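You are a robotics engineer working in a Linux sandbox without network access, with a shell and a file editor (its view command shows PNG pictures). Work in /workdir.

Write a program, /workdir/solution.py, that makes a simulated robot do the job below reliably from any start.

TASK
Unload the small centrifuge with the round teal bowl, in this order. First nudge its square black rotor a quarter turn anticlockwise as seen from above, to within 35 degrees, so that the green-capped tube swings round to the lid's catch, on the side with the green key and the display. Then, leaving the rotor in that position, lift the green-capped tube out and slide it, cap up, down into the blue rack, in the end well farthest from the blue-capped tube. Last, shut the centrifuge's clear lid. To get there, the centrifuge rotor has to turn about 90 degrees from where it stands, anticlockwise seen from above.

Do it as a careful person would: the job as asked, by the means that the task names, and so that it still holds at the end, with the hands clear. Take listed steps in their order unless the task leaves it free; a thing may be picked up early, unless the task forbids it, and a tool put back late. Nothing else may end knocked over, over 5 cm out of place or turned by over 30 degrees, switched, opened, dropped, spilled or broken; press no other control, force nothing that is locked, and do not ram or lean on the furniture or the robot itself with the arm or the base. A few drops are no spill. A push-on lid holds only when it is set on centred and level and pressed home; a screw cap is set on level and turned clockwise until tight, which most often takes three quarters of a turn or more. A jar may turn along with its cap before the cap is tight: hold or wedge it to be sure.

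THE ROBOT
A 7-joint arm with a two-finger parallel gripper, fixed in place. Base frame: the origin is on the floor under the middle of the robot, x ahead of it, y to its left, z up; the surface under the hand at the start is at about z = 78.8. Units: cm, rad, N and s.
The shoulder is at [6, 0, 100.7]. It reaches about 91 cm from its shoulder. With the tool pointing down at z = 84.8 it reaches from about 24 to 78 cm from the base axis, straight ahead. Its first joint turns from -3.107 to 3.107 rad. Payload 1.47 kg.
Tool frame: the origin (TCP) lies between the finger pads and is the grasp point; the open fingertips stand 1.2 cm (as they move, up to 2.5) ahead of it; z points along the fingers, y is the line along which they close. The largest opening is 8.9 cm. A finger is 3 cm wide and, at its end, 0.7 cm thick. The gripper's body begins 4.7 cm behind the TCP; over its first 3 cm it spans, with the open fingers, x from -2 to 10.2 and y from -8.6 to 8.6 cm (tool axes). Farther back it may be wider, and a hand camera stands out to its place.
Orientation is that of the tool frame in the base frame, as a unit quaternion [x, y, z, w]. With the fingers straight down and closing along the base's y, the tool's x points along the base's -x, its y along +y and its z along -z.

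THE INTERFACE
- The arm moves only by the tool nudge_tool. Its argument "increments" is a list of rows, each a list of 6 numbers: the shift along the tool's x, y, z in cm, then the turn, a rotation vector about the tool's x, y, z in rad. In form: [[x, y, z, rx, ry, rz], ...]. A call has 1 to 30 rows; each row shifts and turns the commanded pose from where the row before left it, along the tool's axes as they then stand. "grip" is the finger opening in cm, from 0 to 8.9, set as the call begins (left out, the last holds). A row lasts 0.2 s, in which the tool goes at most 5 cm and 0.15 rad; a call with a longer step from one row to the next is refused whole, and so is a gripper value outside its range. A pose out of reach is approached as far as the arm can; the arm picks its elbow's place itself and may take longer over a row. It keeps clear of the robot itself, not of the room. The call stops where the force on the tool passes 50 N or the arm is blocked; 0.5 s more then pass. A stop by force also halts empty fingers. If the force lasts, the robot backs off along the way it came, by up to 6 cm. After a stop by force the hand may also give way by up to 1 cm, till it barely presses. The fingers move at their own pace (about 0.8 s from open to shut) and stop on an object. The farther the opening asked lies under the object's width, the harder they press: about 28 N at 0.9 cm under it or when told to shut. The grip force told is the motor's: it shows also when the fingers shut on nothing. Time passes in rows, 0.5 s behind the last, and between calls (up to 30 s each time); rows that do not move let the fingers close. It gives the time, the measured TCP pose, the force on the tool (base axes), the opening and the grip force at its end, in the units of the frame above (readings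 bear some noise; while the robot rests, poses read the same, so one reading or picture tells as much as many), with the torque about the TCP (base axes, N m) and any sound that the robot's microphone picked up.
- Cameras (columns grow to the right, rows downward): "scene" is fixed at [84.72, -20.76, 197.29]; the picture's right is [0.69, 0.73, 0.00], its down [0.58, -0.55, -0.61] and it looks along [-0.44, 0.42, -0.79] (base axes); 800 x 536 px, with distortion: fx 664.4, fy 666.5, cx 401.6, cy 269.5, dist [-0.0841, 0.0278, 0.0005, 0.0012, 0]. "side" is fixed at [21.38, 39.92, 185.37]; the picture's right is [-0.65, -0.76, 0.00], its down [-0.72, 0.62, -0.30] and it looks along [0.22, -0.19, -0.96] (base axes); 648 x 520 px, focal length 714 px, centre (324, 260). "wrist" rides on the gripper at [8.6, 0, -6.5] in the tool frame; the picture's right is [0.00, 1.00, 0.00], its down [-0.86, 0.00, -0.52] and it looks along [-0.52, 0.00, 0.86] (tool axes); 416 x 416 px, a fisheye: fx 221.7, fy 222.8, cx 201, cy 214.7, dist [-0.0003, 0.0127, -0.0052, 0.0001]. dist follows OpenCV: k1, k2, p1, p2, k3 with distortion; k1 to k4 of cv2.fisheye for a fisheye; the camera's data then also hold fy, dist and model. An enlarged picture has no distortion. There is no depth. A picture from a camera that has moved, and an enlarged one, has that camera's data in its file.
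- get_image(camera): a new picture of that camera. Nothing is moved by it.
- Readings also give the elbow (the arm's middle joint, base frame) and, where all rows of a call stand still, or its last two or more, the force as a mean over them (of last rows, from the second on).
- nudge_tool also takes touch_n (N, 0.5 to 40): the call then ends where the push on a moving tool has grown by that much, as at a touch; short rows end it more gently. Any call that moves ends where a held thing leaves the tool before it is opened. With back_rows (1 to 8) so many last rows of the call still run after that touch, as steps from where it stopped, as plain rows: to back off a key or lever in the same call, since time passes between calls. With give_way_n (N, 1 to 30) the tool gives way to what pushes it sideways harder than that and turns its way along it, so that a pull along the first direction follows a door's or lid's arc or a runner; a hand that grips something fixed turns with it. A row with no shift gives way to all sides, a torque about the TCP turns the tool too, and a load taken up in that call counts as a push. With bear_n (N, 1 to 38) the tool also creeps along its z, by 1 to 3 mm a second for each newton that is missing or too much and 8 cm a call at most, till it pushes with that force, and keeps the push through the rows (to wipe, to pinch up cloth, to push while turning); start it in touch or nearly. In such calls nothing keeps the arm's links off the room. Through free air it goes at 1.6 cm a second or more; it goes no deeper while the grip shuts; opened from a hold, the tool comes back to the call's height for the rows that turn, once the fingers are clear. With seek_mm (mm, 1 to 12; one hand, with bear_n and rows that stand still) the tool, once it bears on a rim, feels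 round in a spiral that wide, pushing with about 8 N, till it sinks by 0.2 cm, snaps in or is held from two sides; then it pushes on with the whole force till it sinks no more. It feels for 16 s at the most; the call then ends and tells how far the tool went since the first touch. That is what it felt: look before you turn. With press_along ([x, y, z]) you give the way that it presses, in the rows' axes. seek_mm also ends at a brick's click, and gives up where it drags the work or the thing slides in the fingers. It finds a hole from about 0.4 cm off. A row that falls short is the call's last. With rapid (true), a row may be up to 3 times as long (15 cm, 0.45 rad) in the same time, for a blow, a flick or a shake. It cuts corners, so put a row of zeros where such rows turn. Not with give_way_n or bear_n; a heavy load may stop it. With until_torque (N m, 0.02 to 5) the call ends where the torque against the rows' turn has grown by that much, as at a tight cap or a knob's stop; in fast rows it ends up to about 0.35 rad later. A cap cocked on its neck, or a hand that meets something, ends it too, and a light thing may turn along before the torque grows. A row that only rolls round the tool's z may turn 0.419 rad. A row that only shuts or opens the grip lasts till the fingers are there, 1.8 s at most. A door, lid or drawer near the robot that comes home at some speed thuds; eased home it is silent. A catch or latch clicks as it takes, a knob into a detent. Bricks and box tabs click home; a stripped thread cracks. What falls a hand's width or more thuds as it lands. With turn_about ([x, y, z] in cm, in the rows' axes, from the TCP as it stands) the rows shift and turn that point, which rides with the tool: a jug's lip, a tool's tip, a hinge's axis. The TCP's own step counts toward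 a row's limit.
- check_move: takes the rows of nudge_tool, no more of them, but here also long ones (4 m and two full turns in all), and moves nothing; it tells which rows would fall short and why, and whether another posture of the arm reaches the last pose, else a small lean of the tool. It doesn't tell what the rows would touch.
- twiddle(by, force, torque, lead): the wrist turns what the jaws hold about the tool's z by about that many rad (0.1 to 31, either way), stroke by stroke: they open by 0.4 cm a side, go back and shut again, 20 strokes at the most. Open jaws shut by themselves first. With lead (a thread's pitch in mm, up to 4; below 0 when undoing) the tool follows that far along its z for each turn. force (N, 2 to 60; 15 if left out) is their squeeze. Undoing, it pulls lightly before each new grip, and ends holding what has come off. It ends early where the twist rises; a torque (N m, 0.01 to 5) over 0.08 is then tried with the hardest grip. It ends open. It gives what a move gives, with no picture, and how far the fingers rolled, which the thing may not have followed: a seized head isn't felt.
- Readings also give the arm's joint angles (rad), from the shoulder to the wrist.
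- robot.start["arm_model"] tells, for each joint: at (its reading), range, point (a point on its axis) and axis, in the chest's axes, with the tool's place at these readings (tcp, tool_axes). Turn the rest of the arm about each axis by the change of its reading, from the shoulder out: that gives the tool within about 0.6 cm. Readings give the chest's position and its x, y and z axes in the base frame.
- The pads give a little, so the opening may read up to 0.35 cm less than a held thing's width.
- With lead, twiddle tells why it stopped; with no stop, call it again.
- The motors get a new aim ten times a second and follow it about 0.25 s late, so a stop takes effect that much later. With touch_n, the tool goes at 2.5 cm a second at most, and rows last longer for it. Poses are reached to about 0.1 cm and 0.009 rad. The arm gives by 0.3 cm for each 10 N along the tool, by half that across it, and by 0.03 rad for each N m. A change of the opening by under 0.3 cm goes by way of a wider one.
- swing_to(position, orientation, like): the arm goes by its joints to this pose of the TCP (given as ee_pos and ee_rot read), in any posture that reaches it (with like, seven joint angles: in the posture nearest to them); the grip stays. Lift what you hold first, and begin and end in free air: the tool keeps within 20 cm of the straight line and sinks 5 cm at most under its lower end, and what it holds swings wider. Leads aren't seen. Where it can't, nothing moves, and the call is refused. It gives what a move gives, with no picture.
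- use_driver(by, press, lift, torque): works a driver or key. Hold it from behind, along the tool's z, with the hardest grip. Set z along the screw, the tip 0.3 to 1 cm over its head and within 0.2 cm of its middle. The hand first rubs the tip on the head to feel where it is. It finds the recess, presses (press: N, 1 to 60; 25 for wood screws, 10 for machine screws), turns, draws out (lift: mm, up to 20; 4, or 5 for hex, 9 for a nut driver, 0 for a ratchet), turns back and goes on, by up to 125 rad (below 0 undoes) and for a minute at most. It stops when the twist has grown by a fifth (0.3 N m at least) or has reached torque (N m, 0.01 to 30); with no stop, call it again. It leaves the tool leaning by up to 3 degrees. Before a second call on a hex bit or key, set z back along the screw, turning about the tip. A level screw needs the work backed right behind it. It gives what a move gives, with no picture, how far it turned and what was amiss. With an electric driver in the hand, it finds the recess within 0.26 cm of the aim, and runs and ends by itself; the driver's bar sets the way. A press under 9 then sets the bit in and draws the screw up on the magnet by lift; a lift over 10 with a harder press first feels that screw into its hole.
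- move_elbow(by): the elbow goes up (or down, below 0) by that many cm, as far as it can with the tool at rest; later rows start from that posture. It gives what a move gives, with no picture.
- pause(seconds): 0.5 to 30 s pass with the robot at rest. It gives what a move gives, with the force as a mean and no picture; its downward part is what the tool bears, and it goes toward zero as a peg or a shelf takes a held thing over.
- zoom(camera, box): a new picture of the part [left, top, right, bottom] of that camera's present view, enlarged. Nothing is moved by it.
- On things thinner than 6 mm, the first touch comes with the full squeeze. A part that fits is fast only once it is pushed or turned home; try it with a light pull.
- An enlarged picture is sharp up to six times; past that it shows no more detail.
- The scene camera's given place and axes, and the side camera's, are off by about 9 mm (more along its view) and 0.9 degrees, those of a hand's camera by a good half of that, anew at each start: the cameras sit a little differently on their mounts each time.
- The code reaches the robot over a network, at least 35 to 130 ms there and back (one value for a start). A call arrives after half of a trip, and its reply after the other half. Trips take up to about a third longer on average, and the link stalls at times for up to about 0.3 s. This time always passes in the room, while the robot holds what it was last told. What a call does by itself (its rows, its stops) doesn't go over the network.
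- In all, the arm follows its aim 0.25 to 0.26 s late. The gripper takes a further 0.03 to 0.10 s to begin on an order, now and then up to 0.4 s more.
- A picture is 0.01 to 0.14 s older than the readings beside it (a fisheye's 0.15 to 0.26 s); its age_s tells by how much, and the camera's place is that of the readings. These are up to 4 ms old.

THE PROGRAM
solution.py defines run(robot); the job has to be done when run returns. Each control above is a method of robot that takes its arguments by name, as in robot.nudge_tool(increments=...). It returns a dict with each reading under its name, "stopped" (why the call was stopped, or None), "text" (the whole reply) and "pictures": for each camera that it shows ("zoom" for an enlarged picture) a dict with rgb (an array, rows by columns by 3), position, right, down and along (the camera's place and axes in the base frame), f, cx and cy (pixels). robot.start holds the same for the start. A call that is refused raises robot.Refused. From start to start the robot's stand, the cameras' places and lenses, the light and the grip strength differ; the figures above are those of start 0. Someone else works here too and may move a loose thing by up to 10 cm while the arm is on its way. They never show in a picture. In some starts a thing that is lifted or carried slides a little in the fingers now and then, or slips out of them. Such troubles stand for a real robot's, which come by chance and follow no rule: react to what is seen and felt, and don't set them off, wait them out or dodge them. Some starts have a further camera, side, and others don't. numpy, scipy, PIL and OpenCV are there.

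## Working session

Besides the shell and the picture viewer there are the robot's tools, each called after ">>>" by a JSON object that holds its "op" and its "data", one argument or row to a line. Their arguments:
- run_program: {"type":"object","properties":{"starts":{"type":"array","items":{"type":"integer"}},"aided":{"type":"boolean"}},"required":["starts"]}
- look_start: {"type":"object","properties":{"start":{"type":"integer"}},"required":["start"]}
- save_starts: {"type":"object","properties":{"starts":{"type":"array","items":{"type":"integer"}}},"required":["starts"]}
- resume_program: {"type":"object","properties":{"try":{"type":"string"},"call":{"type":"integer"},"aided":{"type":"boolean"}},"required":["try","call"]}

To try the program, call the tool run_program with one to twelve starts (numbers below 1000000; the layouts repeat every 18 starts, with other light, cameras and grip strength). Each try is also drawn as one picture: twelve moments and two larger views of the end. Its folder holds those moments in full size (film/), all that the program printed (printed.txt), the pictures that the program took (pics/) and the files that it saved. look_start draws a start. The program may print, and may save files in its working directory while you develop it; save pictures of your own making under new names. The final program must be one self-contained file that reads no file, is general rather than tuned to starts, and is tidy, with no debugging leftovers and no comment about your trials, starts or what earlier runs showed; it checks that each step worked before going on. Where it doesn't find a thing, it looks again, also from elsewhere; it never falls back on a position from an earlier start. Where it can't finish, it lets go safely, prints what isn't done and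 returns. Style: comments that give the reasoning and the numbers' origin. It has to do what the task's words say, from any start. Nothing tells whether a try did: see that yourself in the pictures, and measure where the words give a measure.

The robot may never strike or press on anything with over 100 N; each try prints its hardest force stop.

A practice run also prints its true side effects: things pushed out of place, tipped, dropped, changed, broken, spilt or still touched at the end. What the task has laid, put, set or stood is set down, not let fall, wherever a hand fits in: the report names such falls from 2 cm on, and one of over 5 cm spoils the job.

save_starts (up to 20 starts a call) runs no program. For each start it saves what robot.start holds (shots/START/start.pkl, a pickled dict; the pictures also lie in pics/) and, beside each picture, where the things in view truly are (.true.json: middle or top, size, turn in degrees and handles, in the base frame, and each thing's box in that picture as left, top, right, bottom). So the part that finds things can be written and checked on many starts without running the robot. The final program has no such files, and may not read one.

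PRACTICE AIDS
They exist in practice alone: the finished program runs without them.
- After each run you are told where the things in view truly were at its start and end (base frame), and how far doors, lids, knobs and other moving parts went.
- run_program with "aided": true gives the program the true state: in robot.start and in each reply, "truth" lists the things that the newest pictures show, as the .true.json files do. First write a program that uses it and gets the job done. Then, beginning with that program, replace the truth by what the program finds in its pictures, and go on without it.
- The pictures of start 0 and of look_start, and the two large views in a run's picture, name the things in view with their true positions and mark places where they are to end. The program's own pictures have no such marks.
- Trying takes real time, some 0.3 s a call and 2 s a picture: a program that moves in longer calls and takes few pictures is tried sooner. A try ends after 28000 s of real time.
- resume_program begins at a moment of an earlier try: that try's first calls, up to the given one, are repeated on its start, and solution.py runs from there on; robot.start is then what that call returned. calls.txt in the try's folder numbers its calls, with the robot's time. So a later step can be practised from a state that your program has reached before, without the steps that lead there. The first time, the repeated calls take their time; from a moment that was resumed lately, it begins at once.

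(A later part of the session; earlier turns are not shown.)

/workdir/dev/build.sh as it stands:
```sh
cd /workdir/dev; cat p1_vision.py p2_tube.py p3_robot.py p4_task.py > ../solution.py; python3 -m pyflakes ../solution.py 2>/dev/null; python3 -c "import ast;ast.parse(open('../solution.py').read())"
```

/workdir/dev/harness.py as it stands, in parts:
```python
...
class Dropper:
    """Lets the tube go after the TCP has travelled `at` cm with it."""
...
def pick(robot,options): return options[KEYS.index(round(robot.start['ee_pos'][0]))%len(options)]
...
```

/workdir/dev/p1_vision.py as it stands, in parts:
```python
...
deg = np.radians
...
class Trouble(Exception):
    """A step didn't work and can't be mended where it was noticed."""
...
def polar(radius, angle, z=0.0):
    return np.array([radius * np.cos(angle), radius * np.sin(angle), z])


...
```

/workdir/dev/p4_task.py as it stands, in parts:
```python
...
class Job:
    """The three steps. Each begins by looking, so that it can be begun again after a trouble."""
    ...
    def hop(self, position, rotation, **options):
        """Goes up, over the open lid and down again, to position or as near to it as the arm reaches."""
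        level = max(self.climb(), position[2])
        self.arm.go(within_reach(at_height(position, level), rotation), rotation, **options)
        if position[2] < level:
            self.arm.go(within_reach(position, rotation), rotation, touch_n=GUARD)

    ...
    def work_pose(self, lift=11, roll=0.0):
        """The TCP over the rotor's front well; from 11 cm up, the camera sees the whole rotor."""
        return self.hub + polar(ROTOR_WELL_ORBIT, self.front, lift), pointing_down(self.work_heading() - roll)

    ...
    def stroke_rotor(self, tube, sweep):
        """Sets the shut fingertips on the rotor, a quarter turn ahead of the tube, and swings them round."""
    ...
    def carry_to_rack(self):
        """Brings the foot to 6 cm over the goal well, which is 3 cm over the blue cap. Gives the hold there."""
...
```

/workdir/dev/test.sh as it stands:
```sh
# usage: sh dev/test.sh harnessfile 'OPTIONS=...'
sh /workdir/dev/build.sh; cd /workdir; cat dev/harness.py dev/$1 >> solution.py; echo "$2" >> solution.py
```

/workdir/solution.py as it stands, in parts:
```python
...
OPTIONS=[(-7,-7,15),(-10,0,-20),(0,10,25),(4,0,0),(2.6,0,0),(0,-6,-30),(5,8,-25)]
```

>>> {"op": "run_program", "data": {
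  "starts": [0,1,2,3,4,5,7],
  "aided": true
}}

```text
start 0: the program ran to its end; ended at 191 s after 96 calls; force stops 0; side effects: day rack was pushed out of place; picture: runs/023_start0/film.png
truly, at the start (base frame, cm): centrifuge rotor middle [37.5, 37.5, 85.8], turned to 45.0 degrees (shut 0.0, open 360.0); blue rack fourth well top [55.8, 19.2, 79.2], turned -45.0 degrees; centrifuge lid middle [43.2, 43.3, 99.6], turned to 98.8 degrees (shut 0.0, open 100.0)
truly, at the end (base frame, cm): centrifuge rotor middle [37.5, 37.5, 85.8], turned to 136.0 degrees (shut 0.0, open 360.0); sample tube middle [65.9, 19.5, 82.0], turned 14.0 degrees; blue rack fourth well top [65.9, 19.6, 79.2], turned -30.0 degrees; centrifuge lid middle [37.1, 37.2, 91.5], turned to -0.0 degrees (shut 0.0, open 100.0); centrifuge start key middle [33.7, 28.6, 83.5], slid to -0.0 (shut 0.0, open 0.2); mini centrifuge middle [36.3, 36.4, 85.2], turned -45.0 degrees; tube cap middle [59.2, 23.5, 84.4], turned -30.0 degrees; mini centrifuge cord middle [36.2, 47.9, 80.2]; sample tube middle [59.2, 23.5, 82.0], turned -30.0 degrees; mini centrifuge plug middle [38.1, 53.7, 80.9], turned -46.0 degrees; tube cap middle [65.9, 19.5, 84.4], turned 14.0 degrees; blue tube rack middle [62.6, 21.5, 80.4], turned -30.0 degrees; narrow tube rack middle [51.7, 54.4, 82.0], turned -45.0 degrees; tube cap middle [68.3, 42.4, 85.7], turned -75.0 degrees
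truly, parts that move: centrifuge rotor turns from 0 (shut) to 360 (open) degrees: 45 at the start, 45 to 136.1 on the way, 136 at the end; centrifuge lid turns from 0 (shut) to 100 (open) degrees: 98.8 at the start, -0 to 98.9 on the way, -0 at the end; centrifuge start key slides from 0 (shut) to 2 (open) mm: -0 at the start, -0 to -0 on the way, -0 at the end; side clamp switch turns from 0 (shut) to 24 (open) degrees: -0 at the start, -0 to -0 on the way, -0 at the end; tube clamp switch turns from 0 (shut) to 24 (open) degrees: -0 at the start, -0 to -0 on the way, -0 at the end; clamp jaw slides from 0 (shut) to 7 (open) mm: -0 at the start, -0 to -0 on the way, -0 at the end
moved rack (-7, -7, 15)
Done: the rotor is turned, the tube stands in the rack and the lid is shut.

start 1: the program ran to its end; ended at 218 s after 130 calls; force stops 0; side effects: day rack was pushed out of place; picture: runs/023_start1/film.png
truly, at the start (base frame, cm): centrifuge rotor middle [37.5, 44.6, 85.8], turned to 45.0 degrees (shut 0.0, open 360.0); sample tube middle [35.4, 46.7, 86.9], turned -45.0 degrees; blue rack fourth well top [55.8, 26.2, 79.2], turned -45.0 degrees; centrifuge lid middle [43.2, 50.3, 99.6], turned to 98.8 degrees (shut 0.0, open 100.0); tube cap middle [35.4, 46.7, 89.3], turned -45.0 degrees
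truly, at the end (base frame, cm): centrifuge rotor middle [37.5, 44.6, 85.8], turned to 136.9 degrees (shut 0.0, open 360.0); sample tube middle [62.5, 19.2, 82.0], turned -20.0 degrees; blue rack fourth well top [62.5, 19.2, 79.2], turned -65.0 degrees; centrifuge lid middle [37.1, 44.2, 91.5], turned to -0.0 degrees (shut 0.0, open 100.0); centrifuge start key middle [33.7, 35.7, 83.5], slid to -0.0 (shut 0.0, open 0.2); mini centrifuge middle [36.3, 43.4, 85.2], turned -45.0 degrees; tube cap middle [59.1, 26.2, 84.4], turned -65.0 degrees; mini centrifuge cord middle [36.2, 55.0, 80.2]; sample tube middle [59.1, 26.2, 82.0], turned -65.0 degrees; mini centrifuge plug middle [38.1, 60.8, 80.9], turned -46.0 degrees; tube cap middle [62.5, 19.2, 84.4], turned -20.0 degrees; blue tube rack middle [60.8, 22.7, 80.4], turned -65.0 degrees; tube cap middle [68.3, 49.5, 85.7], turned -75.0 degrees; narrow tube rack middle [51.7, 61.4, 82.0], turned -45.0 degrees
truly, parts that move: centrifuge rotor turns from 0 (shut) to 360 (open) degrees: 45 at the start, 43.8 to 136.9 on the way, 136.9 at the end; centrifuge lid turns from 0 (shut) to 100 (open) degrees: 98.8 at the start, -0 to 98.9 on the way, -0 at the end; centrifuge start key slides from 0 (shut) to 2 (open) mm: -0 at the start, -0 to -0 on the way, -0 at the end; side clamp switch turns from 0 (shut) to 24 (open) degrees: -0 at the start, -0 to -0 on the way, -0 at the end; tube clamp switch turns from 0 (shut) to 24 (open) degrees: -0 at the start, -0 to -0 on the way, -0 at the end; clamp jaw slides from 0 (shut) to 7 (open) mm: -0 at the start, -0 to -0 on the way, -0 at the end
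moved rack (-10, 0, -20)
Done: the rotor is turned, the tube stands in the rack and the lid is shut.

start 2: the program ran to its end; ended at 167 s after 85 calls; force stops 0; side effects: day rack was pushed out of place; picture: runs/023_start2/film.png
truly, at the start (base frame, cm): centrifuge rotor middle [33.9, 41.1, 85.8], turned to 45.0 degrees (shut 0.0, open 360.0); sample tube middle [31.8, 43.1, 86.9], turned -45.0 degrees; blue rack fourth well top [52.2, 22.7, 79.2], turned -45.0 degrees; centrifuge lid middle [39.7, 46.8, 99.6], turned to 98.8 degrees (shut 0.0, open 100.0); tube cap middle [31.8, 43.1, 89.3], turned -45.0 degrees; centrifuge start key middle [30.1, 32.1, 83.5], slid to -0.0 (shut 0.0, open 0.2); tube cap middle [46.7, 28.2, 84.4], turned -45.0 degrees; mini centrifuge middle [32.8, 39.9, 85.2], turned -45.0 degrees; sample tube middle [46.7, 28.2, 82.0], turned -45.0 degrees
truly, at the end (base frame, cm): centrifuge rotor middle [33.9, 41.0, 85.8], turned to 133.7 degrees (shut 0.0, open 360.0); sample tube middle [45.7, 16.5, 82.0], turned 11.0 degrees; blue rack fourth well top [45.6, 16.4, 79.2], turned -20.0 degrees; centrifuge lid middle [33.6, 40.7, 91.5], turned to -0.0 degrees (shut 0.0, open 100.0); centrifuge start key middle [30.1, 32.1, 83.5], slid to -0.0 (shut 0.0, open 0.2); tube cap middle [38.3, 19.1, 84.4], turned -20.0 degrees; mini centrifuge middle [32.8, 39.9, 85.2], turned -45.0 degrees; tube cap middle [45.7, 16.5, 84.4], turned 11.0 degrees; sample tube middle [38.3, 19.1, 82.0], turned -20.0 degrees; blue tube rack middle [42.0, 17.7, 80.4], turned -20.0 degrees; mini centrifuge cord middle [32.6, 51.5, 80.2]; mini centrifuge plug middle [34.6, 57.3, 80.9], turned -46.0 degrees; tube cap middle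 [64.7, 46.0, 85.7], turned -75.0 degrees; narrow tube rack middle [48.1, 57.9, 82.0], turned -45.0 degrees; tube cap middle [66.4, 47.6, 85.7], turned -50.0 degrees
truly, parts that move: centrifuge rotor turns from 0 (shut) to 360 (open) degrees: 45 at the start, 45 to 134.1 on the way, 133.7 at the end; centrifuge lid turns from 0 (shut) to 100 (open) degrees: 98.8 at the start, -0 to 98.9 on the way, -0 at the end; centrifuge start key slides from 0 (shut) to 2 (open) mm: -0 at the start, -0 to -0 on the way, -0 at the end; side clamp switch turns from 0 (shut) to 24 (open) degrees: -0 at the start, -0 to -0 on the way, -0 at the end; tube clamp switch turns from 0 (shut) to 24 (open) degrees: -0 at the start, -0 to -0 on the way, -0 at the end; clamp jaw slides from 0 (shut) to 7 (open) mm: -0 at the start, -0 to -0 on the way, -0 at the end
moved rack (0, 10, 25)
Done: the rotor is turned, the tube stands in the rack and the lid is shut.

start 3: the program ran to its end; ended at 198 s after 115 calls; force stops 0; side effects: none; picture: runs/023_start3/film.png
truly, at the start (base frame, cm): centrifuge rotor middle [37.5, 37.5, 85.8], turned to 45.0 degrees (shut 0.0, open 360.0); sample tube middle [35.4, 39.6, 86.9], turned -45.0 degrees; blue rack fourth well top [55.8, 19.2, 79.2], turned -45.0 degrees; centrifuge lid middle [43.2, 43.3, 99.6], turned to 98.8 degrees (shut 0.0, open 100.0)
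truly, at the end (base frame, cm): centrifuge rotor middle [37.5, 37.5, 85.8], turned to 132.2 degrees (shut 0.0, open 360.0); sample tube middle [52.9, 22.2, 82.0], turned 1.0 degrees; blue rack fourth well top [52.9, 22.2, 79.2], turned -44.0 degrees; centrifuge lid middle [37.1, 37.2, 91.5], turned to -0.0 degrees (shut 0.0, open 100.0); centrifuge start key middle [33.6, 28.6, 83.5], slid to -0.0 (shut 0.0, open 0.2); tube cap middle [47.3, 27.7, 84.4], turned -44.0 degrees; mini centrifuge middle [36.3, 36.4, 85.2], turned -45.0 degrees; tube cap middle [52.9, 22.2, 84.4], turned 1.0 degrees; sample tube middle [47.3, 27.7, 82.0], turned -44.0 degrees; blue tube rack middle [50.1, 25.0, 80.4], turned -44.0 degrees; mini centrifuge cord middle [36.2, 47.9, 80.2]; mini centrifuge plug middle [38.1, 53.7, 80.9], turned -46.0 degrees; narrow tube rack middle [51.7, 54.4, 82.0], turned -45.0 degrees; tube cap middle [68.2, 42.4, 85.7], turned -75.0 degrees
truly, parts that move: centrifuge rotor turns from 0 (shut) to 360 (open) degrees: 45 at the start, 45 to 133.1 on the way, 132.2 at the end; centrifuge lid turns from 0 (shut) to 100 (open) degrees: 98.8 at the start, -0 to 98.9 on the way, -0 at the end; centrifuge start key slides from 0 (shut) to 2 (open) mm: -0 at the start, -0 to -0 on the way, -0 at the end; side clamp switch turns from 0 (shut) to 24 (open) degrees: -0 at the start, -0 to -0 on the way, -0 at the end; tube clamp switch turns from 0 (shut) to 24 (open) degrees: -0 at the start, -0 to -0 on the way, -0 at the end; clamp jaw slides from 0 (shut) to 7 (open) mm: -0 at the start, -0 to -0 on the way, -0 at the end
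moved rack (4, 0, 0)
Done: the rotor is turned, the tube stands in the rack and the lid is shut.

start 4: the program ran to its end; ended at 234 s after 141 calls; force stops 0; side effects: none; picture: runs/023_start4/film.png
truly, at the start (base frame, cm): centrifuge rotor middle [37.5, 44.6, 85.8], turned to 45.0 degrees (shut 0.0, open 360.0); sample tube middle [35.4, 46.7, 86.9], turned -45.0 degrees; blue rack fourth well top [55.8, 26.2, 79.2], turned -45.0 degrees; centrifuge lid middle [43.2, 50.3, 99.6], turned to 98.8 degrees (shut 0.0, open 100.0); tube cap middle [35.4, 46.7, 89.3], turned -45.0 degrees; centrifuge start key middle [33.7, 35.7, 83.5], slid to -0.0 (shut 0.0, open 0.2)
truly, at the end (base frame, cm): centrifuge rotor middle [37.5, 44.6, 85.8], turned to 133.1 degrees (shut 0.0, open 360.0); sample tube middle [54.2, 28.2, 82.0], turned -3.0 degrees; blue rack fourth well top [54.2, 28.2, 79.2], turned -44.0 degrees; centrifuge lid middle [37.1, 44.2, 91.5], turned to -0.0 degrees (shut 0.0, open 100.0); centrifuge start key middle [33.7, 35.7, 83.5], slid to -0.0 (shut 0.0, open 0.2); tube cap middle [48.6, 33.7, 84.4], turned -44.0 degrees; mini centrifuge middle [36.3, 43.4, 85.2], turned -45.0 degrees; sample tube middle [48.6, 33.7, 82.0], turned -44.0 degrees; tube cap middle [54.2, 28.2, 84.4], turned -3.0 degrees; blue tube rack middle [51.4, 31.0, 80.4], turned -44.0 degrees; mini centrifuge cord middle [36.2, 55.0, 80.2]; mini centrifuge plug middle [38.1, 60.8, 80.9], turned -46.0 degrees; tube cap middle [68.3, 49.5, 85.7], turned -75.0 degrees; narrow tube rack middle [51.7, 61.4, 82.0], turned -45.0 degrees; tube cap middle [69.9, 51.1, 85.7], turned -50.0 degrees
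truly, parts that move: centrifuge rotor turns from 0 (shut) to 360 (open) degrees: 45 at the start, 43.7 to 133.6 on the way, 133.1 at the end; centrifuge lid turns from 0 (shut) to 100 (open) degrees: 98.8 at the start, -0 to 98.9 on the way, -0 at the end; centrifuge start key slides from 0 (shut) to 2 (open) mm: -0 at the start, -0 to -0 on the way, -0 at the end; side clamp switch turns from 0 (shut) to 24 (open) degrees: -0 at the start, -0 to -0 on the way, -0 at the end; tube clamp switch turns from 0 (shut) to 24 (open) degrees: -0 at the start, -0 to -0 on the way, -0 at the end; clamp jaw slides from 0 (shut) to 7 (open) mm: -0 at the start, -0 to -0 on the way, -0 at the end
moved rack (2.6, 0, 0)
  feel_down caught 0.03
Done: the rotor is turned, the tube stands in the rack and the lid is shut.

start 5: the program ran to its end; ended at 187 s after 105 calls; force stops 0; side effects: day rack was pushed out of place; picture: runs/023_start5/film.png
truly, at the start (base frame, cm): centrifuge rotor middle [33.9, 41.0, 85.8], turned to 45.0 degrees (shut 0.0, open 360.0); sample tube middle [31.8, 43.1, 86.9], turned -45.0 degrees; blue rack fourth well top [52.3, 22.7, 79.2], turned -45.0 degrees; centrifuge lid middle [39.7, 46.8, 99.6], turned to 98.8 degrees (shut 0.0, open 100.0); tube cap middle [31.8, 43.1, 89.3], turned -45.0 degrees; centrifuge start key middle [30.1, 32.1, 83.5], slid to -0.0 (shut 0.0, open 0.2); mini centrifuge middle [32.8, 39.9, 85.2], turned -45.0 degrees
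truly, at the end (base frame, cm): centrifuge rotor middle [33.9, 41.0, 85.8], turned to 134.6 degrees (shut 0.0, open 360.0); sample tube middle [55.7, 26.5, 82.0], turned -34.0 degrees; blue rack fourth well top [55.7, 26.5, 79.2], turned -75.0 degrees; centrifuge lid middle [33.6, 40.7, 91.5], turned to -0.0 degrees (shut 0.0, open 100.0); centrifuge start key middle [30.1, 32.1, 83.5], slid to -0.0 (shut 0.0, open 0.2); mini centrifuge middle [32.8, 39.9, 85.2], turned -45.0 degrees; tube cap middle [53.7, 34.0, 84.4], turned -75.0 degrees; tube cap middle [55.7, 26.5, 84.4], turned -34.0 degrees; sample tube middle [53.7, 34.0, 82.0], turned -75.0 degrees; blue tube rack middle [54.7, 30.3, 80.4], turned -75.0 degrees; mini centrifuge cord middle [32.6, 51.4, 80.2]; mini centrifuge plug middle [34.6, 57.3, 80.9], turned -46.0 degrees; tube cap middle [64.7, 45.9, 85.7], turned -75.0 degrees; narrow tube rack middle [48.1, 57.9, 82.0], turned -45.0 degrees; tube cap middle [66.4, 47.6, 85.7], turned -50.0 degrees
truly, parts that move: centrifuge rotor turns from 0 (shut) to 360 (open) degrees: 45 at the start, 43.8 to 135.4 on the way, 134.6 at the end; centrifuge lid turns from 0 (shut) to 100 (open) degrees: 98.8 at the start, -0 to 98.9 on the way, -0 at the end; centrifuge start key slides from 0 (shut) to 2 (open) mm: -0 at the start, -0 to -0 on the way, -0 at the end; side clamp switch turns from 0 (shut) to 24 (open) degrees: -0 at the start, -0 to -0 on the way, -0 at the end; tube clamp switch turns from 0 (shut) to 24 (open) degrees: -0 at the start, -0 to -0 on the way, -0 at the end; clamp jaw slides from 0 (shut) to 7 (open) mm: -0 at the start, -0 to -0 on the way, -0 at the end
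moved rack (0, -6, -30)
Done: the rotor is turned, the tube stands in the rack and the lid is shut.

start 7: the program ran to its end; ended at 181 s after 103 calls; force stops 0; side effects: day rack was pushed out of place; picture: runs/023_start7/film.png
truly, at the start (base frame, cm): centrifuge rotor middle [37.5, 44.6, 85.8], turned to 45.0 degrees (shut 0.0, open 360.0); sample tube middle [35.3, 46.7, 86.9], turned -45.0 degrees; blue rack fourth well top [55.8, 26.3, 79.2], turned -45.0 degrees; centrifuge lid middle [43.2, 50.3, 99.6], turned to 98.8 degrees (shut 0.0, open 100.0); tube cap middle [35.3, 46.7, 89.3], turned -45.0 degrees; centrifuge start key middle [33.6, 35.7, 83.5], slid to -0.0 (shut 0.0, open 0.2); tube cap middle [50.3, 31.8, 84.4], turned -45.0 degrees; mini centrifuge middle [36.3, 43.5, 85.2], turned -45.0 degrees; sample tube middle [50.3, 31.8, 82.0], turned -45.0 degrees; blue tube rack middle [53.0, 29.0, 80.4], turned -45.0 degrees
truly, at the end (base frame, cm): centrifuge rotor middle [37.5, 44.6, 85.8], turned to 138.3 degrees (shut 0.0, open 360.0); sample tube middle [45.9, 23.8, 82.0], turned -25.0 degrees; blue rack fourth well top [45.8, 23.8, 79.2], turned -70.0 degrees; centrifuge lid middle [37.1, 44.2, 91.5], turned to -0.0 degrees (shut 0.0, open 100.0); tube cap middle [43.1, 31.1, 84.4], turned -70.0 degrees; centrifuge start key middle [33.6, 35.7, 83.5], slid to -0.0 (shut 0.0, open 0.2); tube cap middle [45.9, 23.8, 84.4], turned -25.0 degrees; mini centrifuge middle [36.3, 43.5, 85.2], turned -45.0 degrees; sample tube middle [43.1, 31.1, 82.0], turned -70.0 degrees; blue tube rack middle [44.5, 27.4, 80.4], turned -70.0 degrees; mini centrifuge cord middle [36.2, 55.0, 80.2]; mini centrifuge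 plug middle [38.1, 60.8, 80.9], turned -46.0 degrees; tube cap middle [68.2, 49.5, 85.7], turned -75.0 degrees; narrow tube rack middle [51.7, 61.5, 82.0], turned -45.0 degrees
truly, parts that move: centrifuge rotor turns from 0 (shut) to 360 (open) degrees: 45 at the start, 45 to 138.3 on the way, 138.3 at the end; centrifuge lid turns from 0 (shut) to 100 (open) degrees: 98.8 at the start, -0 to 98.9 on the way, -0 at the end; centrifuge start key slides from 0 (shut) to 2 (open) mm: -0 at the start, -0 to -0 on the way, -0 at the end; side clamp switch turns from 0 (shut) to 24 (open) degrees: -0 at the start, -0 to -0 on the way, -0 at the end; tube clamp switch turns from 0 (shut) to 24 (open) degrees: -0 at the start, -0 to -0 on the way, -0 at the end; clamp jaw slides from 0 (shut) to 7 (open) mm: -0 at the start, -0 to -0 on the way, -0 at the end
moved rack (5, 8, -25)
Done: the rotor is turned, the tube stands in the rack and the lid is shut.
```

```bash
cd /workdir/dev; cat > h_misc.py <<'E'
_run=run
def once(name,before):
    f=getattr(Job,name); st={'n':0}
    def g(self,*a,**k):
        st['n']+=1
        if st['n']==1: before(self)
        return f(self,*a,**k)
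    g.__name__=name; setattr(Job,name,g)
def run(robot):
    o=pick(robot,OPTIONS); print('case',o)
    if isinstance(o,list): return _run(Dropper(robot,o))
    if o=='never':
        def ins(self): self.carry_to_rack(); raise Trouble('test')
        Job.insert=ins
    if o=='jog':
        def j(self): self.hop(*self.work_pose()); self.stroke_rotor(self.front,deg(-32))
        once('shut_lid',j)
    if o=='lidmiss':
        def j(self): self.hub=self.hub+polar(8,self.front+np.pi/2)
        once('lid_pose',j)
    if o=='lidshort':
        def j(self): self.hub=self.hub+polar(3,self.front)
        once('lid_pose',j)
    if o=='lidfar':
        def j(self): self.hub=self.hub+polar(-3,self.front)
        once('lid_pose',j)
    if o=='stale':
        def j(self): self.hub=self.hub+polar(7,self.front+1.0)
        once('take_tube',j)
    _run(robot)
E
cd ..; sh dev/test.sh h_misc.py "OPTIONS=['never','jog','lidmiss','lidshort','lidfar','stale',[20,12],[35],[40],[24],[16]]"
```

```text
(no output)
```

>>> {"op": "run_program", "data": {
  "starts": [0,1,2,3,4,5,7,8,11],
  "aided": true
}}

```text
start 0: the program ran to its end; ended at 482 s after 221 calls; force stops 0; side effects: none; picture: runs/024_start0/film.png
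truly, at the start (base frame, cm): centrifuge rotor middle [37.5, 37.5, 85.8], turned to 45.0 degrees (shut 0.0, open 360.0); blue rack fourth well top [55.8, 19.2, 79.2], turned -45.0 degrees; centrifuge lid middle [43.2, 43.3, 99.6], turned to 98.8 degrees (shut 0.0, open 100.0)
truly, at the end (base frame, cm): centrifuge rotor middle [37.5, 37.5, 85.8], turned to 136.4 degrees (shut 0.0, open 360.0); sample tube middle [54.2, 4.6, 81.6], turned 55.0 degrees; blue rack fourth well top [55.8, 19.2, 79.2], turned -45.0 degrees; centrifuge lid middle [43.2, 43.3, 99.6], turned to 98.9 degrees (shut 0.0, open 100.0); tube cap middle [54.2, 4.6, 84.0], turned 55.0 degrees; tube cap middle [50.3, 24.7, 84.4], turned -45.0 degrees; blue tube rack middle [53.0, 21.9, 80.4], turned -45.0 degrees; sample tube middle [50.3, 24.7, 82.0], turned -45.0 degrees; centrifuge start key middle [33.7, 28.6, 83.5], slid to -0.0 (shut 0.0, open 0.2)
truly, parts that move: centrifuge rotor turns from 0 (shut) to 360 (open) degrees: 45 at the start, 45 to 136.7 on the way, 136.4 at the end; centrifuge lid turns from 0 (shut) to 100 (open) degrees: 98.8 at the start, 98.8 to 98.9 on the way, 98.9 at the end; centrifuge start key slides from 0 (shut) to 2 (open) mm: -0 at the start, -0 to -0 on the way, -0 at the end; side clamp switch turns from 0 (shut) to 24 (open) degrees: -0 at the start, -0 to -0 on the way, -0 at the end; tube clamp switch turns from 0 (shut) to 24 (open) degrees: -0 at the start, -0 to -0 on the way, -0 at the end; clamp jaw slides from 0 (shut) to 7 (open) mm: -0 at the start, -0 to -0 on the way, -0 at the end
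case never
Trouble in move_tube: test.
  find_stray [54.22  4.78 84.04] None
Trouble in move_tube: test.
  find_stray [54.28  4.78 84.  ] None
Trouble in move_tube: test.
  find_stray [54.23  4.65 84.22] None
Trouble in move_tube: test.
Not done: moving the tube, shutting the lid.

start 1: the program ran to its end; ended at 214 s after 118 calls; force stops 0; side effects: none; picture: runs/024_start1/film.png
truly, at the start (base frame, cm): centrifuge rotor middle [37.5, 44.6, 85.8], turned to 45.0 degrees (shut 0.0, open 360.0); sample tube middle [35.4, 46.7, 86.9], turned -45.0 degrees; blue rack fourth well top [55.8, 26.2, 79.2], turned -45.0 degrees; centrifuge lid middle [43.2, 50.3, 99.6], turned to 98.8 degrees (shut 0.0, open 100.0); tube cap middle [35.4, 46.7, 89.3], turned -45.0 degrees
truly, at the end (base frame, cm): centrifuge rotor middle [37.5, 44.6, 85.8], turned to 136.0 degrees (shut 0.0, open 360.0); sample tube middle [55.7, 26.2, 82.0], turned -1.0 degrees; blue rack fourth well top [55.7, 26.2, 79.2], turned -45.0 degrees; centrifuge lid middle [37.1, 44.2, 91.5], turned to -0.0 degrees (shut 0.0, open 100.0); centrifuge start key middle [33.7, 35.7, 83.5], slid to -0.0 (shut 0.0, open 0.2); tube cap middle [50.2, 31.8, 84.4], turned -45.0 degrees; mini centrifuge middle [36.3, 43.4, 85.2], turned -45.0 degrees; sample tube middle [50.2, 31.8, 82.0], turned -45.0 degrees; tube cap middle [55.7, 26.2, 84.4], turned -1.0 degrees; blue tube rack middle [53.0, 29.0, 80.4], turned -45.0 degrees; mini centrifuge cord middle [36.2, 55.0, 80.2]; mini centrifuge plug middle [38.1, 60.8, 80.9], turned -46.0 degrees; tube cap middle [68.3, 49.5, 85.7], turned -75.0 degrees; narrow tube rack middle [51.7, 61.4, 82.0], turned -45.0 degrees; tube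 cap middle [69.9, 51.1, 85.7], turned -50.0 degrees
truly, parts that move: centrifuge rotor turns from 0 (shut) to 360 (open) degrees: 45 at the start, 44 to 136.7 on the way, 136 at the end; centrifuge lid turns from 0 (shut) to 100 (open) degrees: 98.8 at the start, -0 to 99.1 on the way, -0 at the end; centrifuge start key slides from 0 (shut) to 2 (open) mm: -0 at the start, -0 to -0 on the way, -0 at the end; side clamp switch turns from 0 (shut) to 24 (open) degrees: -0 at the start, -0 to -0 on the way, -0 at the end; tube clamp switch turns from 0 (shut) to 24 (open) degrees: -0 at the start, -0 to -0 on the way, -0 at the end; clamp jaw slides from 0 (shut) to 7 (open) mm: -0 at the start, -0 to -0 on the way, -0 at the end
case jog
Done: the rotor is turned, the tube stands in the rack and the lid is shut.

start 2: the program ran to its end; ended at 182 s after 98 calls; force stops 0; side effects: none; picture: runs/024_start2/film.png
truly, at the start (base frame, cm): centrifuge rotor middle [33.9, 41.1, 85.8], turned to 45.0 degrees (shut 0.0, open 360.0); sample tube middle [31.8, 43.1, 86.9], turned -45.0 degrees; blue rack fourth well top [52.2, 22.7, 79.2], turned -45.0 degrees; centrifuge lid middle [39.7, 46.8, 99.6], turned to 98.8 degrees (shut 0.0, open 100.0); tube cap middle [31.8, 43.1, 89.3], turned -45.0 degrees; centrifuge start key middle [30.1, 32.1, 83.5], slid to -0.0 (shut 0.0, open 0.2); tube cap middle [46.7, 28.2, 84.4], turned -45.0 degrees; mini centrifuge middle [32.8, 39.9, 85.2], turned -45.0 degrees; sample tube middle [46.7, 28.2, 82.0], turned -45.0 degrees
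truly, at the end (base frame, cm): centrifuge rotor middle [33.9, 41.0, 85.8], turned to 136.3 degrees (shut 0.0, open 360.0); sample tube middle [52.3, 22.7, 82.0], turned -2.0 degrees; blue rack fourth well top [52.3, 22.7, 79.2], turned -45.0 degrees; centrifuge lid middle [33.6, 40.7, 91.5], turned to -0.0 degrees (shut 0.0, open 100.0); centrifuge start key middle [30.1, 32.1, 83.5], slid to -0.0 (shut 0.0, open 0.2); tube cap middle [46.7, 28.2, 84.4], turned -45.0 degrees; mini centrifuge middle [32.8, 39.9, 85.2], turned -45.0 degrees; sample tube middle [46.7, 28.2, 82.0], turned -45.0 degrees; tube cap middle [52.3, 22.7, 84.4], turned -2.0 degrees; blue tube rack middle [49.5, 25.5, 80.4], turned -45.0 degrees; mini centrifuge cord middle [32.6, 51.5, 80.2]; mini centrifuge plug middle [34.6, 57.3, 80.9], turned -46.0 degrees; tube cap middle [64.7, 46.0, 85.7], turned -75.0 degrees; narrow tube rack middle [48.1, 57.9, 82.0], turned -45.0 degrees; tube cap middle [66.4, 47.6, 85.7], turned -50.0 degrees
truly, parts that move: centrifuge rotor turns from 0 (shut) to 360 (open) degrees: 45 at the start, 44.8 to 136.8 on the way, 136.3 at the end; centrifuge lid turns from 0 (shut) to 100 (open) degrees: 98.8 at the start, -0 to 98.9 on the way, -0 at the end; centrifuge start key slides from 0 (shut) to 2 (open) mm: -0 at the start, -0 to -0 on the way, -0 at the end; side clamp switch turns from 0 (shut) to 24 (open) degrees: -0 at the start, -0 to -0 on the way, -0 at the end; tube clamp switch turns from 0 (shut) to 24 (open) degrees: -0 at the start, -0 to -0 on the way, -0 at the end; clamp jaw slides from 0 (shut) to 7 (open) mm: -0 at the start, -0 to -0 on the way, -0 at the end
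case lidmiss
Trouble in shut_lid: the lid doesn't come home.
Done: the rotor is turned, the tube stands in the rack and the lid is shut.

start 3: the program ran to its end; ended at 172 s after 104 calls; force stops 0; side effects: none; picture: runs/024_start3/film.png
truly, at the start (base frame, cm): centrifuge rotor middle [37.5, 37.5, 85.8], turned to 45.0 degrees (shut 0.0, open 360.0); sample tube middle [35.4, 39.6, 86.9], turned -45.0 degrees; blue rack fourth well top [55.8, 19.2, 79.2], turned -45.0 degrees; centrifuge lid middle [43.2, 43.3, 99.6], turned to 98.8 degrees (shut 0.0, open 100.0)
truly, at the end (base frame, cm): centrifuge rotor middle [37.5, 37.5, 85.8], turned to 131.5 degrees (shut 0.0, open 360.0); sample tube middle [55.7, 19.1, 82.0], turned 2.0 degrees; blue rack fourth well top [55.7, 19.1, 79.2], turned -46.0 degrees; centrifuge lid middle [37.1, 37.2, 91.5], turned to -0.0 degrees (shut 0.0, open 100.0); centrifuge start key middle [33.6, 28.6, 83.5], slid to -0.0 (shut 0.0, open 0.2); tube cap middle [50.2, 24.7, 84.4], turned -46.0 degrees; mini centrifuge middle [36.3, 36.4, 85.2], turned -45.0 degrees; sample tube middle [50.2, 24.7, 82.0], turned -46.0 degrees; tube cap middle [55.7, 19.1, 84.4], turned 2.0 degrees; blue tube rack middle [52.9, 21.9, 80.4], turned -46.0 degrees; mini centrifuge cord middle [36.2, 47.9, 80.2]; mini centrifuge plug middle [38.1, 53.7, 80.9], turned -46.0 degrees; narrow tube rack middle [51.7, 54.4, 82.0], turned -45.0 degrees; tube cap middle [68.2, 42.4, 85.7], turned -75.0 degrees
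truly, parts that move: centrifuge rotor turns from 0 (shut) to 360 (open) degrees: 45 at the start, 45 to 133.6 on the way, 131.5 at the end; centrifuge lid turns from 0 (shut) to 100 (open) degrees: 98.8 at the start, -0 to 99.1 on the way, -0 at the end; centrifuge start key slides from 0 (shut) to 2 (open) mm: -0 at the start, -0 to -0 on the way, -0 at the end; side clamp switch turns from 0 (shut) to 24 (open) degrees: -0 at the start, -0 to -0 on the way, -0 at the end; tube clamp switch turns from 0 (shut) to 24 (open) degrees: -0 at the start, -0 to -0 on the way, -0 at the end; clamp jaw slides from 0 (shut) to 7 (open) mm: -0 at the start, -0 to -0 on the way, -0 at the end
case lidshort
Trouble in shut_lid: the arm didn't get to [ 43.5  43.6 107.5]: stopped in row 2: the force on the tool changed by as much as was asked; the commanded pose now lies on the row's line, as far along as the tool got.
Done: the rotor is turned, the tube stands in the rack and the lid is shut.

start 4: the program ran to its end; ended at 426 s after 286 calls; force stops 0; side effects: none; picture: runs/024_start4/film.png
truly, at the start (base frame, cm): centrifuge rotor middle [37.5, 44.6, 85.8], turned to 45.0 degrees (shut 0.0, open 360.0); sample tube middle [35.4, 46.7, 86.9], turned -45.0 degrees; blue rack fourth well top [55.8, 26.2, 79.2], turned -45.0 degrees; centrifuge lid middle [43.2, 50.3, 99.6], turned to 98.8 degrees (shut 0.0, open 100.0); tube cap middle [35.4, 46.7, 89.3], turned -45.0 degrees; centrifuge start key middle [33.7, 35.7, 83.5], slid to -0.0 (shut 0.0, open 0.2)
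truly, at the end (base frame, cm): centrifuge rotor middle [37.5, 44.6, 85.8], turned to 135.1 degrees (shut 0.0, open 360.0); sample tube middle [55.6, 26.2, 82.0], turned -1.0 degrees; blue rack fourth well top [55.5, 26.1, 79.2], turned -46.0 degrees; centrifuge lid middle [37.1, 44.2, 91.5], turned to -0.0 degrees (shut 0.0, open 100.0); centrifuge start key middle [33.7, 35.7, 83.5], slid to -0.0 (shut 0.0, open 0.2); mini centrifuge middle [36.3, 43.4, 85.2], turned -45.0 degrees; tube cap middle [50.1, 31.8, 84.4], turned -46.0 degrees; sample tube middle [50.1, 31.8, 82.0], turned -46.0 degrees; mini centrifuge cord middle [36.2, 55.0, 80.2]; mini centrifuge plug middle [38.1, 60.8, 80.9], turned -46.0 degrees; tube cap middle [55.6, 26.2, 84.4], turned -1.0 degrees; blue tube rack middle [52.9, 29.0, 80.4], turned -46.0 degrees; narrow tube rack middle [51.7, 61.4, 82.0], turned -45.0 degrees; side clamp switch middle [27.6, 65.6, 82.4], turned to -0.0 degrees (shut 0.0, open 24.0); tube cap middle [68.3, 49.5, 85.7], turned -75.0 degrees; tube clamp switch middle [24.6, 68.6, 82.4], turned to -0.0 degrees (shut 0.0, open 24.0)
truly, parts that move: centrifuge rotor turns from 0 (shut) to 360 (open) degrees: 45 at the start, 45 to 135.3 on the way, 135.1 at the end; centrifuge lid turns from 0 (shut) to 100 (open) degrees: 98.8 at the start, -0 to 98.9 on the way, -0 at the end; centrifuge start key slides from 0 (shut) to 2 (open) mm: -0 at the start, -0 to -0 on the way, -0 at the end; side clamp switch turns from 0 (shut) to 24 (open) degrees: -0 at the start, -0 to -0 on the way, -0 at the end; tube clamp switch turns from 0 (shut) to 24 (open) degrees: -0 at the start, -0 to -0 on the way, -0 at the end; clamp jaw slides from 0 (shut) to 7 (open) mm: -0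 at the start, -0 to -0 on the way, -0 at the end
case lidfar
  feel_down caught 0.44
Trouble in shut_lid: the lid doesn't come home.
Trouble in shut_lid: the rotor's wells don't show.
Trouble in shut_lid: the rotor's wells don't show.
Trouble in shut_lid: the rotor's wells don't show.
Not done: shutting the lid.

start 5: the program ran to its end; ended at 168 s after 97 calls; force stops 0; side effects: none; picture: runs/024_start5/film.png
truly, at the start (base frame, cm): centrifuge rotor middle [33.9, 41.0, 85.8], turned to 45.0 degrees (shut 0.0, open 360.0); sample tube middle [31.8, 43.1, 86.9], turned -45.0 degrees; blue rack fourth well top [52.3, 22.7, 79.2], turned -45.0 degrees; centrifuge lid middle [39.7, 46.8, 99.6], turned to 98.8 degrees (shut 0.0, open 100.0); tube cap middle [31.8, 43.1, 89.3], turned -45.0 degrees; centrifuge start key middle [30.1, 32.1, 83.5], slid to -0.0 (shut 0.0, open 0.2); mini centrifuge middle [32.8, 39.9, 85.2], turned -45.0 degrees
truly, at the end (base frame, cm): centrifuge rotor middle [33.9, 41.0, 85.8], turned to 138.2 degrees (shut 0.0, open 360.0); sample tube middle [52.2, 22.7, 82.0], turned 0.0 degrees; blue rack fourth well top [52.2, 22.7, 79.2], turned -45.0 degrees; centrifuge lid middle [33.6, 40.7, 91.5], turned to -0.0 degrees (shut 0.0, open 100.0); centrifuge start key middle [30.1, 32.1, 83.5], slid to -0.0 (shut 0.0, open 0.2); tube cap middle [46.7, 28.2, 84.4], turned -45.0 degrees; mini centrifuge middle [32.8, 39.9, 85.2], turned -45.0 degrees; sample tube middle [46.7, 28.2, 82.0], turned -45.0 degrees; tube cap middle [52.2, 22.7, 84.4], turned 0.0 degrees; blue tube rack middle [49.5, 25.5, 80.4], turned -45.0 degrees; mini centrifuge cord middle [32.6, 51.4, 80.2]; mini centrifuge plug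 middle [34.6, 57.3, 80.9], turned -46.0 degrees; tube cap middle [64.7, 45.9, 85.7], turned -75.0 degrees; narrow tube rack middle [48.1, 57.9, 82.0], turned -45.0 degrees; tube cap middle [66.4, 47.6, 85.7], turned -50.0 degrees
truly, parts that move: centrifuge rotor turns from 0 (shut) to 360 (open) degrees: 45 at the start, 45 to 138.6 on the way, 138.2 at the end; centrifuge lid turns from 0 (shut) to 100 (open) degrees: 98.8 at the start, -0 to 98.9 on the way, -0 at the end; centrifuge start key slides from 0 (shut) to 2 (open) mm: -0 at the start, -0 to -0 on the way, -0 at the end; side clamp switch turns from 0 (shut) to 24 (open) degrees: -0 at the start, -0 to -0 on the way, -0 at the end; tube clamp switch turns from 0 (shut) to 24 (open) degrees: -0 at the start, -0 to -0 on the way, -0 at the end; clamp jaw slides from 0 (shut) to 7 (open) mm: -0 at the start, -0 to -0 on the way, -0 at the end
case stale
Done: the rotor is turned, the tube stands in the rack and the lid is shut.

start 7: the program ran to its end; ended at 307 s after 179 calls; force stops 0; side effects: blank was dropped, not set down; picture: runs/024_start7/film.png
truly, at the start (base frame, cm): centrifuge rotor middle [37.5, 44.6, 85.8], turned to 45.0 degrees (shut 0.0, open 360.0); sample tube middle [35.3, 46.7, 86.9], turned -45.0 degrees; blue rack fourth well top [55.8, 26.3, 79.2], turned -45.0 degrees; centrifuge lid middle [43.2, 50.3, 99.6], turned to 98.8 degrees (shut 0.0, open 100.0); tube cap middle [35.3, 46.7, 89.3], turned -45.0 degrees; centrifuge start key middle [33.6, 35.7, 83.5], slid to -0.0 (shut 0.0, open 0.2); tube cap middle [50.3, 31.8, 84.4], turned -45.0 degrees; mini centrifuge middle [36.3, 43.5, 85.2], turned -45.0 degrees; sample tube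 middle [50.3, 31.8, 82.0], turned -45.0 degrees; blue tube rack middle [53.0, 29.0, 80.4], turned -45.0 degrees
truly, at the end (base frame, cm): centrifuge rotor middle [37.5, 44.6, 85.8], turned to 135.0 degrees (shut 0.0, open 360.0); sample tube middle [46.4, 34.5, 79.7], turned 107.0 degrees; blue rack fourth well top [55.7, 26.3, 79.2], turned -45.0 degrees; centrifuge lid middle [43.2, 50.3, 99.6], turned to 98.9 degrees (shut 0.0, open 100.0); tube cap middle [50.2, 31.8, 84.4], turned -45.0 degrees; sample tube middle [50.2, 31.8, 82.0], turned -45.0 degrees; centrifuge start key middle [33.6, 35.7, 83.5], slid to -0.0 (shut 0.0, open 0.2); tube cap middle [48.6, 35.1, 79.7], turned 107.0 degrees; blue tube rack middle [52.9, 29.0, 80.4], turned -45.0 degrees; mini centrifuge middle [36.3, 43.5, 85.2], turned -45.0 degrees; tube cap middle [68.2, 49.5, 85.7], turned -75.0 degrees; tube cap middle [69.9, 51.2, 85.7], turned -50.0 degrees; sample tube middle [68.2, 49.5, 83.3], turned -75.0 degrees; tube cap middle [71.6, 52.8, 85.7], turned -25.0 degrees; mini centrifuge cord middle [36.2, 55.0, 80.2]; sample tube middle [69.9, 51.2, 83.3], turned -50.0 degrees
truly, parts that move: centrifuge rotor turns from 0 (shut) to 360 (open) degrees: 45 at the start, 45 to 136.7 on the way, 135 at the end; centrifuge lid turns from 0 (shut) to 100 (open) degrees: 98.8 at the start, 98.8 to 98.9 on the way, 98.9 at the end; centrifuge start key slides from 0 (shut) to 2 (open) mm: -0 at the start, -0 to -0 on the way, -0 at the end; side clamp switch turns from 0 (shut) to 24 (open) degrees: -0 at the start, -0 to -0 on the way, -0 at the end; tube clamp switch turns from 0 (shut) to 24 (open) degrees: -0 at the start, -0 to -0 on the way, -0 at the end; clamp jaw slides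 from 0 (shut) to 7 (open) mm: -0 at the start, -0 to -0 on the way, -0 at the end
case [20, 12]
DROP at [43.08, 34.7, 100.62]
Trouble in move_tube: the arm didn't get to [ 46.1  31.9 100.5]: the held thing left the tool.
  find_stray [43.11 34.7  83.92] None
DROP at [43.25, 34.89, 100.06]
Trouble in move_tube: the arm didn't get to [ 43.1  34.7 118.8]: the held thing left the tool.
  find_stray [48.64 35.16 79.89] 196
Trouble in move_tube: the fingers don't pass the cap.
  find_stray [48.67 35.13 79.73] 194
Trouble in move_tube: the fingers don't pass the cap.
Not done: moving the tube, shutting the lid.

start 8: the program ran to its end; ended at 266 s after 139 calls; force stops 0; side effects: blank was dropped, not set down; picture: runs/024_start8/film.png
truly, at the start (base frame, cm): centrifuge rotor middle [33.9, 41.0, 85.8], turned to 45.0 degrees (shut 0.0, open 360.0); sample tube middle [31.8, 43.1, 86.9], turned -45.0 degrees; blue rack fourth well top [52.3, 22.7, 79.2], turned -45.0 degrees; centrifuge lid middle [39.7, 46.8, 99.6], turned to 98.8 degrees (shut 0.0, open 100.0)
truly, at the end (base frame, cm): centrifuge rotor middle [33.9, 41.0, 85.8], turned to 136.3 degrees (shut 0.0, open 360.0); sample tube middle [52.3, 22.6, 82.0], turned 32.0 degrees; blue rack fourth well top [52.2, 22.7, 79.2], turned -45.0 degrees; centrifuge lid middle [33.6, 40.7, 91.5], turned to -0.0 degrees (shut 0.0, open 100.0); centrifuge start key middle [30.1, 32.1, 83.5], slid to -0.0 (shut 0.0, open 0.2); tube cap middle [46.7, 28.2, 84.4], turned -45.0 degrees; mini centrifuge middle [32.8, 39.9, 85.2], turned -45.0 degrees; sample tube middle [46.7, 28.2, 82.0], turned -45.0 degrees; tube cap middle [52.3, 22.6, 84.4], turned 32.0 degrees; blue tube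 rack middle [49.5, 25.4, 80.4], turned -45.0 degrees; mini centrifuge cord middle [32.6, 51.4, 80.2]; mini centrifuge plug middle [34.6, 57.3, 80.9], turned -46.0 degrees; tube cap middle [64.7, 45.9, 85.7], turned -75.0 degrees; narrow tube rack middle [48.1, 57.9, 82.0], turned -45.0 degrees; tube cap middle [66.4, 47.6, 85.7], turned -50.0 degrees
truly, parts that move: centrifuge rotor turns from 0 (shut) to 360 (open) degrees: 45 at the start, 45 to 136.9 on the way, 136.3 at the end; centrifuge lid turns from 0 (shut) to 100 (open) degrees: 98.8 at the start, -0 to 98.9 on the way, -0 at the end; centrifuge start key slides from 0 (shut) to 2 (open) mm: -0 at the start, -0 to -0 on the way, -0 at the end; side clamp switch turns from 0 (shut) to 24 (open) degrees: -0 at the start, -0 to -0 on the way, -0 at the end; tube clamp switch turns from 0 (shut) to 24 (open) degrees: -0 at the start, -0 to -0 on the way, -0 at the end; clamp jaw slides from 0 (shut) to 7 (open) mm: -0 at the start, -0 to -0 on the way, -0 at the end
case [35]
DROP at [52.27, 22.61, 100.6]
Trouble in move_tube: the arm didn't get to [ 52.2  22.7 100.6]: the held thing left the tool.
  find_stray [55.58 31.08 80.13] 90
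  pinch [-0.87 -0.    1.21]
  pinch [-0.73 -0.    1.96]
Done: the rotor is turned, the tube stands in the rack and the lid is shut.

start 11: the program ran to its end; ended at 255 s after 143 calls; force stops 0; side effects: none; picture: runs/024_start11/film.png
truly, at the start (base frame, cm): centrifuge rotor middle [33.9, 41.1, 85.8], turned to 45.0 degrees (shut 0.0, open 360.0); sample tube middle [31.8, 43.1, 86.9], turned -45.0 degrees; blue rack fourth well top [52.2, 22.7, 79.2], turned -45.0 degrees; centrifuge lid middle [39.7, 46.8, 99.6], turned to 98.8 degrees (shut 0.0, open 100.0); tube cap middle [31.8, 43.1, 89.3], turned -45.0 degrees; centrifuge start key middle [30.1, 32.1, 83.5], slid to -0.0 (shut 0.0, open 0.2); mini centrifuge middle [32.8, 39.9, 85.2], turned -45.0 degrees
truly, at the end (base frame, cm): centrifuge rotor middle [33.9, 41.1, 85.8], turned to 136.5 degrees (shut 0.0, open 360.0); sample tube middle [42.7, 29.4, 79.7], turned -179.0 degrees; blue rack fourth well top [52.6, 22.9, 79.2], turned -47.0 degrees; centrifuge lid middle [39.7, 46.8, 99.6], turned to 98.9 degrees (shut 0.0, open 100.0); tube cap middle [47.2, 28.6, 84.4], turned -54.0 degrees; sample tube middle [47.2, 28.6, 82.0], turned -54.0 degrees; centrifuge start key middle [30.1, 32.1, 83.5], slid to -0.0 (shut 0.0, open 0.2); tube cap middle [42.8, 27.0, 79.7], turned -179.0 degrees; blue tube rack middle [49.9, 25.8, 80.4], turned -47.0 degrees; mini centrifuge middle [32.8, 39.9, 85.2], turned -45.0 degrees; tube cap middle [64.7, 46.0, 85.7], turned -75.0 degrees; tube cap middle [66.4, 47.6, 85.7], turned -50.0 degrees; sample tube middle [64.7, 46.0, 83.3], turned -75.0 degrees; mini centrifuge cord middle [32.6, 51.5, 80.2]; tube cap middle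 [68.0, 49.3, 85.7], turned -25.0 degrees; clamp jaw middle [70.3, 42.7, 83.7], slid to -0.0 (shut 0.0, open 0.7)
truly, parts that move: centrifuge rotor turns from 0 (shut) to 360 (open) degrees: 45 at the start, 45 to 137.3 on the way, 136.5 at the end; centrifuge lid turns from 0 (shut) to 100 (open) degrees: 98.8 at the start, 98.8 to 98.9 on the way, 98.9 at the end; centrifuge start key slides from 0 (shut) to 2 (open) mm: -0 at the start, -0 to -0 on the way, -0 at the end; side clamp switch turns from 0 (shut) to 24 (open) degrees: -0 at the start, -0 to -0 on the way, -0 at the end; tube clamp switch turns from 0 (shut) to 24 (open) degrees: -0 at the start, -0 to -0 on the way, -0 at the end; clamp jaw slides from 0 (shut) to 7 (open) mm: -0 at the start, -0 to -0 on the way, -0 at the end
case [16]
DROP at [36.43, 34.49, 100.48]
Trouble in move_tube: the arm didn't get to [ 42.7  28.5 100.6]: the held thing left the tool.
  find_stray [42.74 26.95 80.07] 90
Trouble in move_tube: the arm didn't get to [42.7 27.8 86.1]: stopped in row 10: the force on the tool changed by as much as was asked; the commanded pose now lies on the row's line, as far along as the tool got.
  find_stray [42.77 26.97 80.45] 90
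Trouble in move_tube: the fingers don't pass the cap.
  find_stray [42.78 26.97 80.37] 90
Trouble in move_tube: the fingers don't pass the cap.
Not done: moving the tube, shutting the lid.
```

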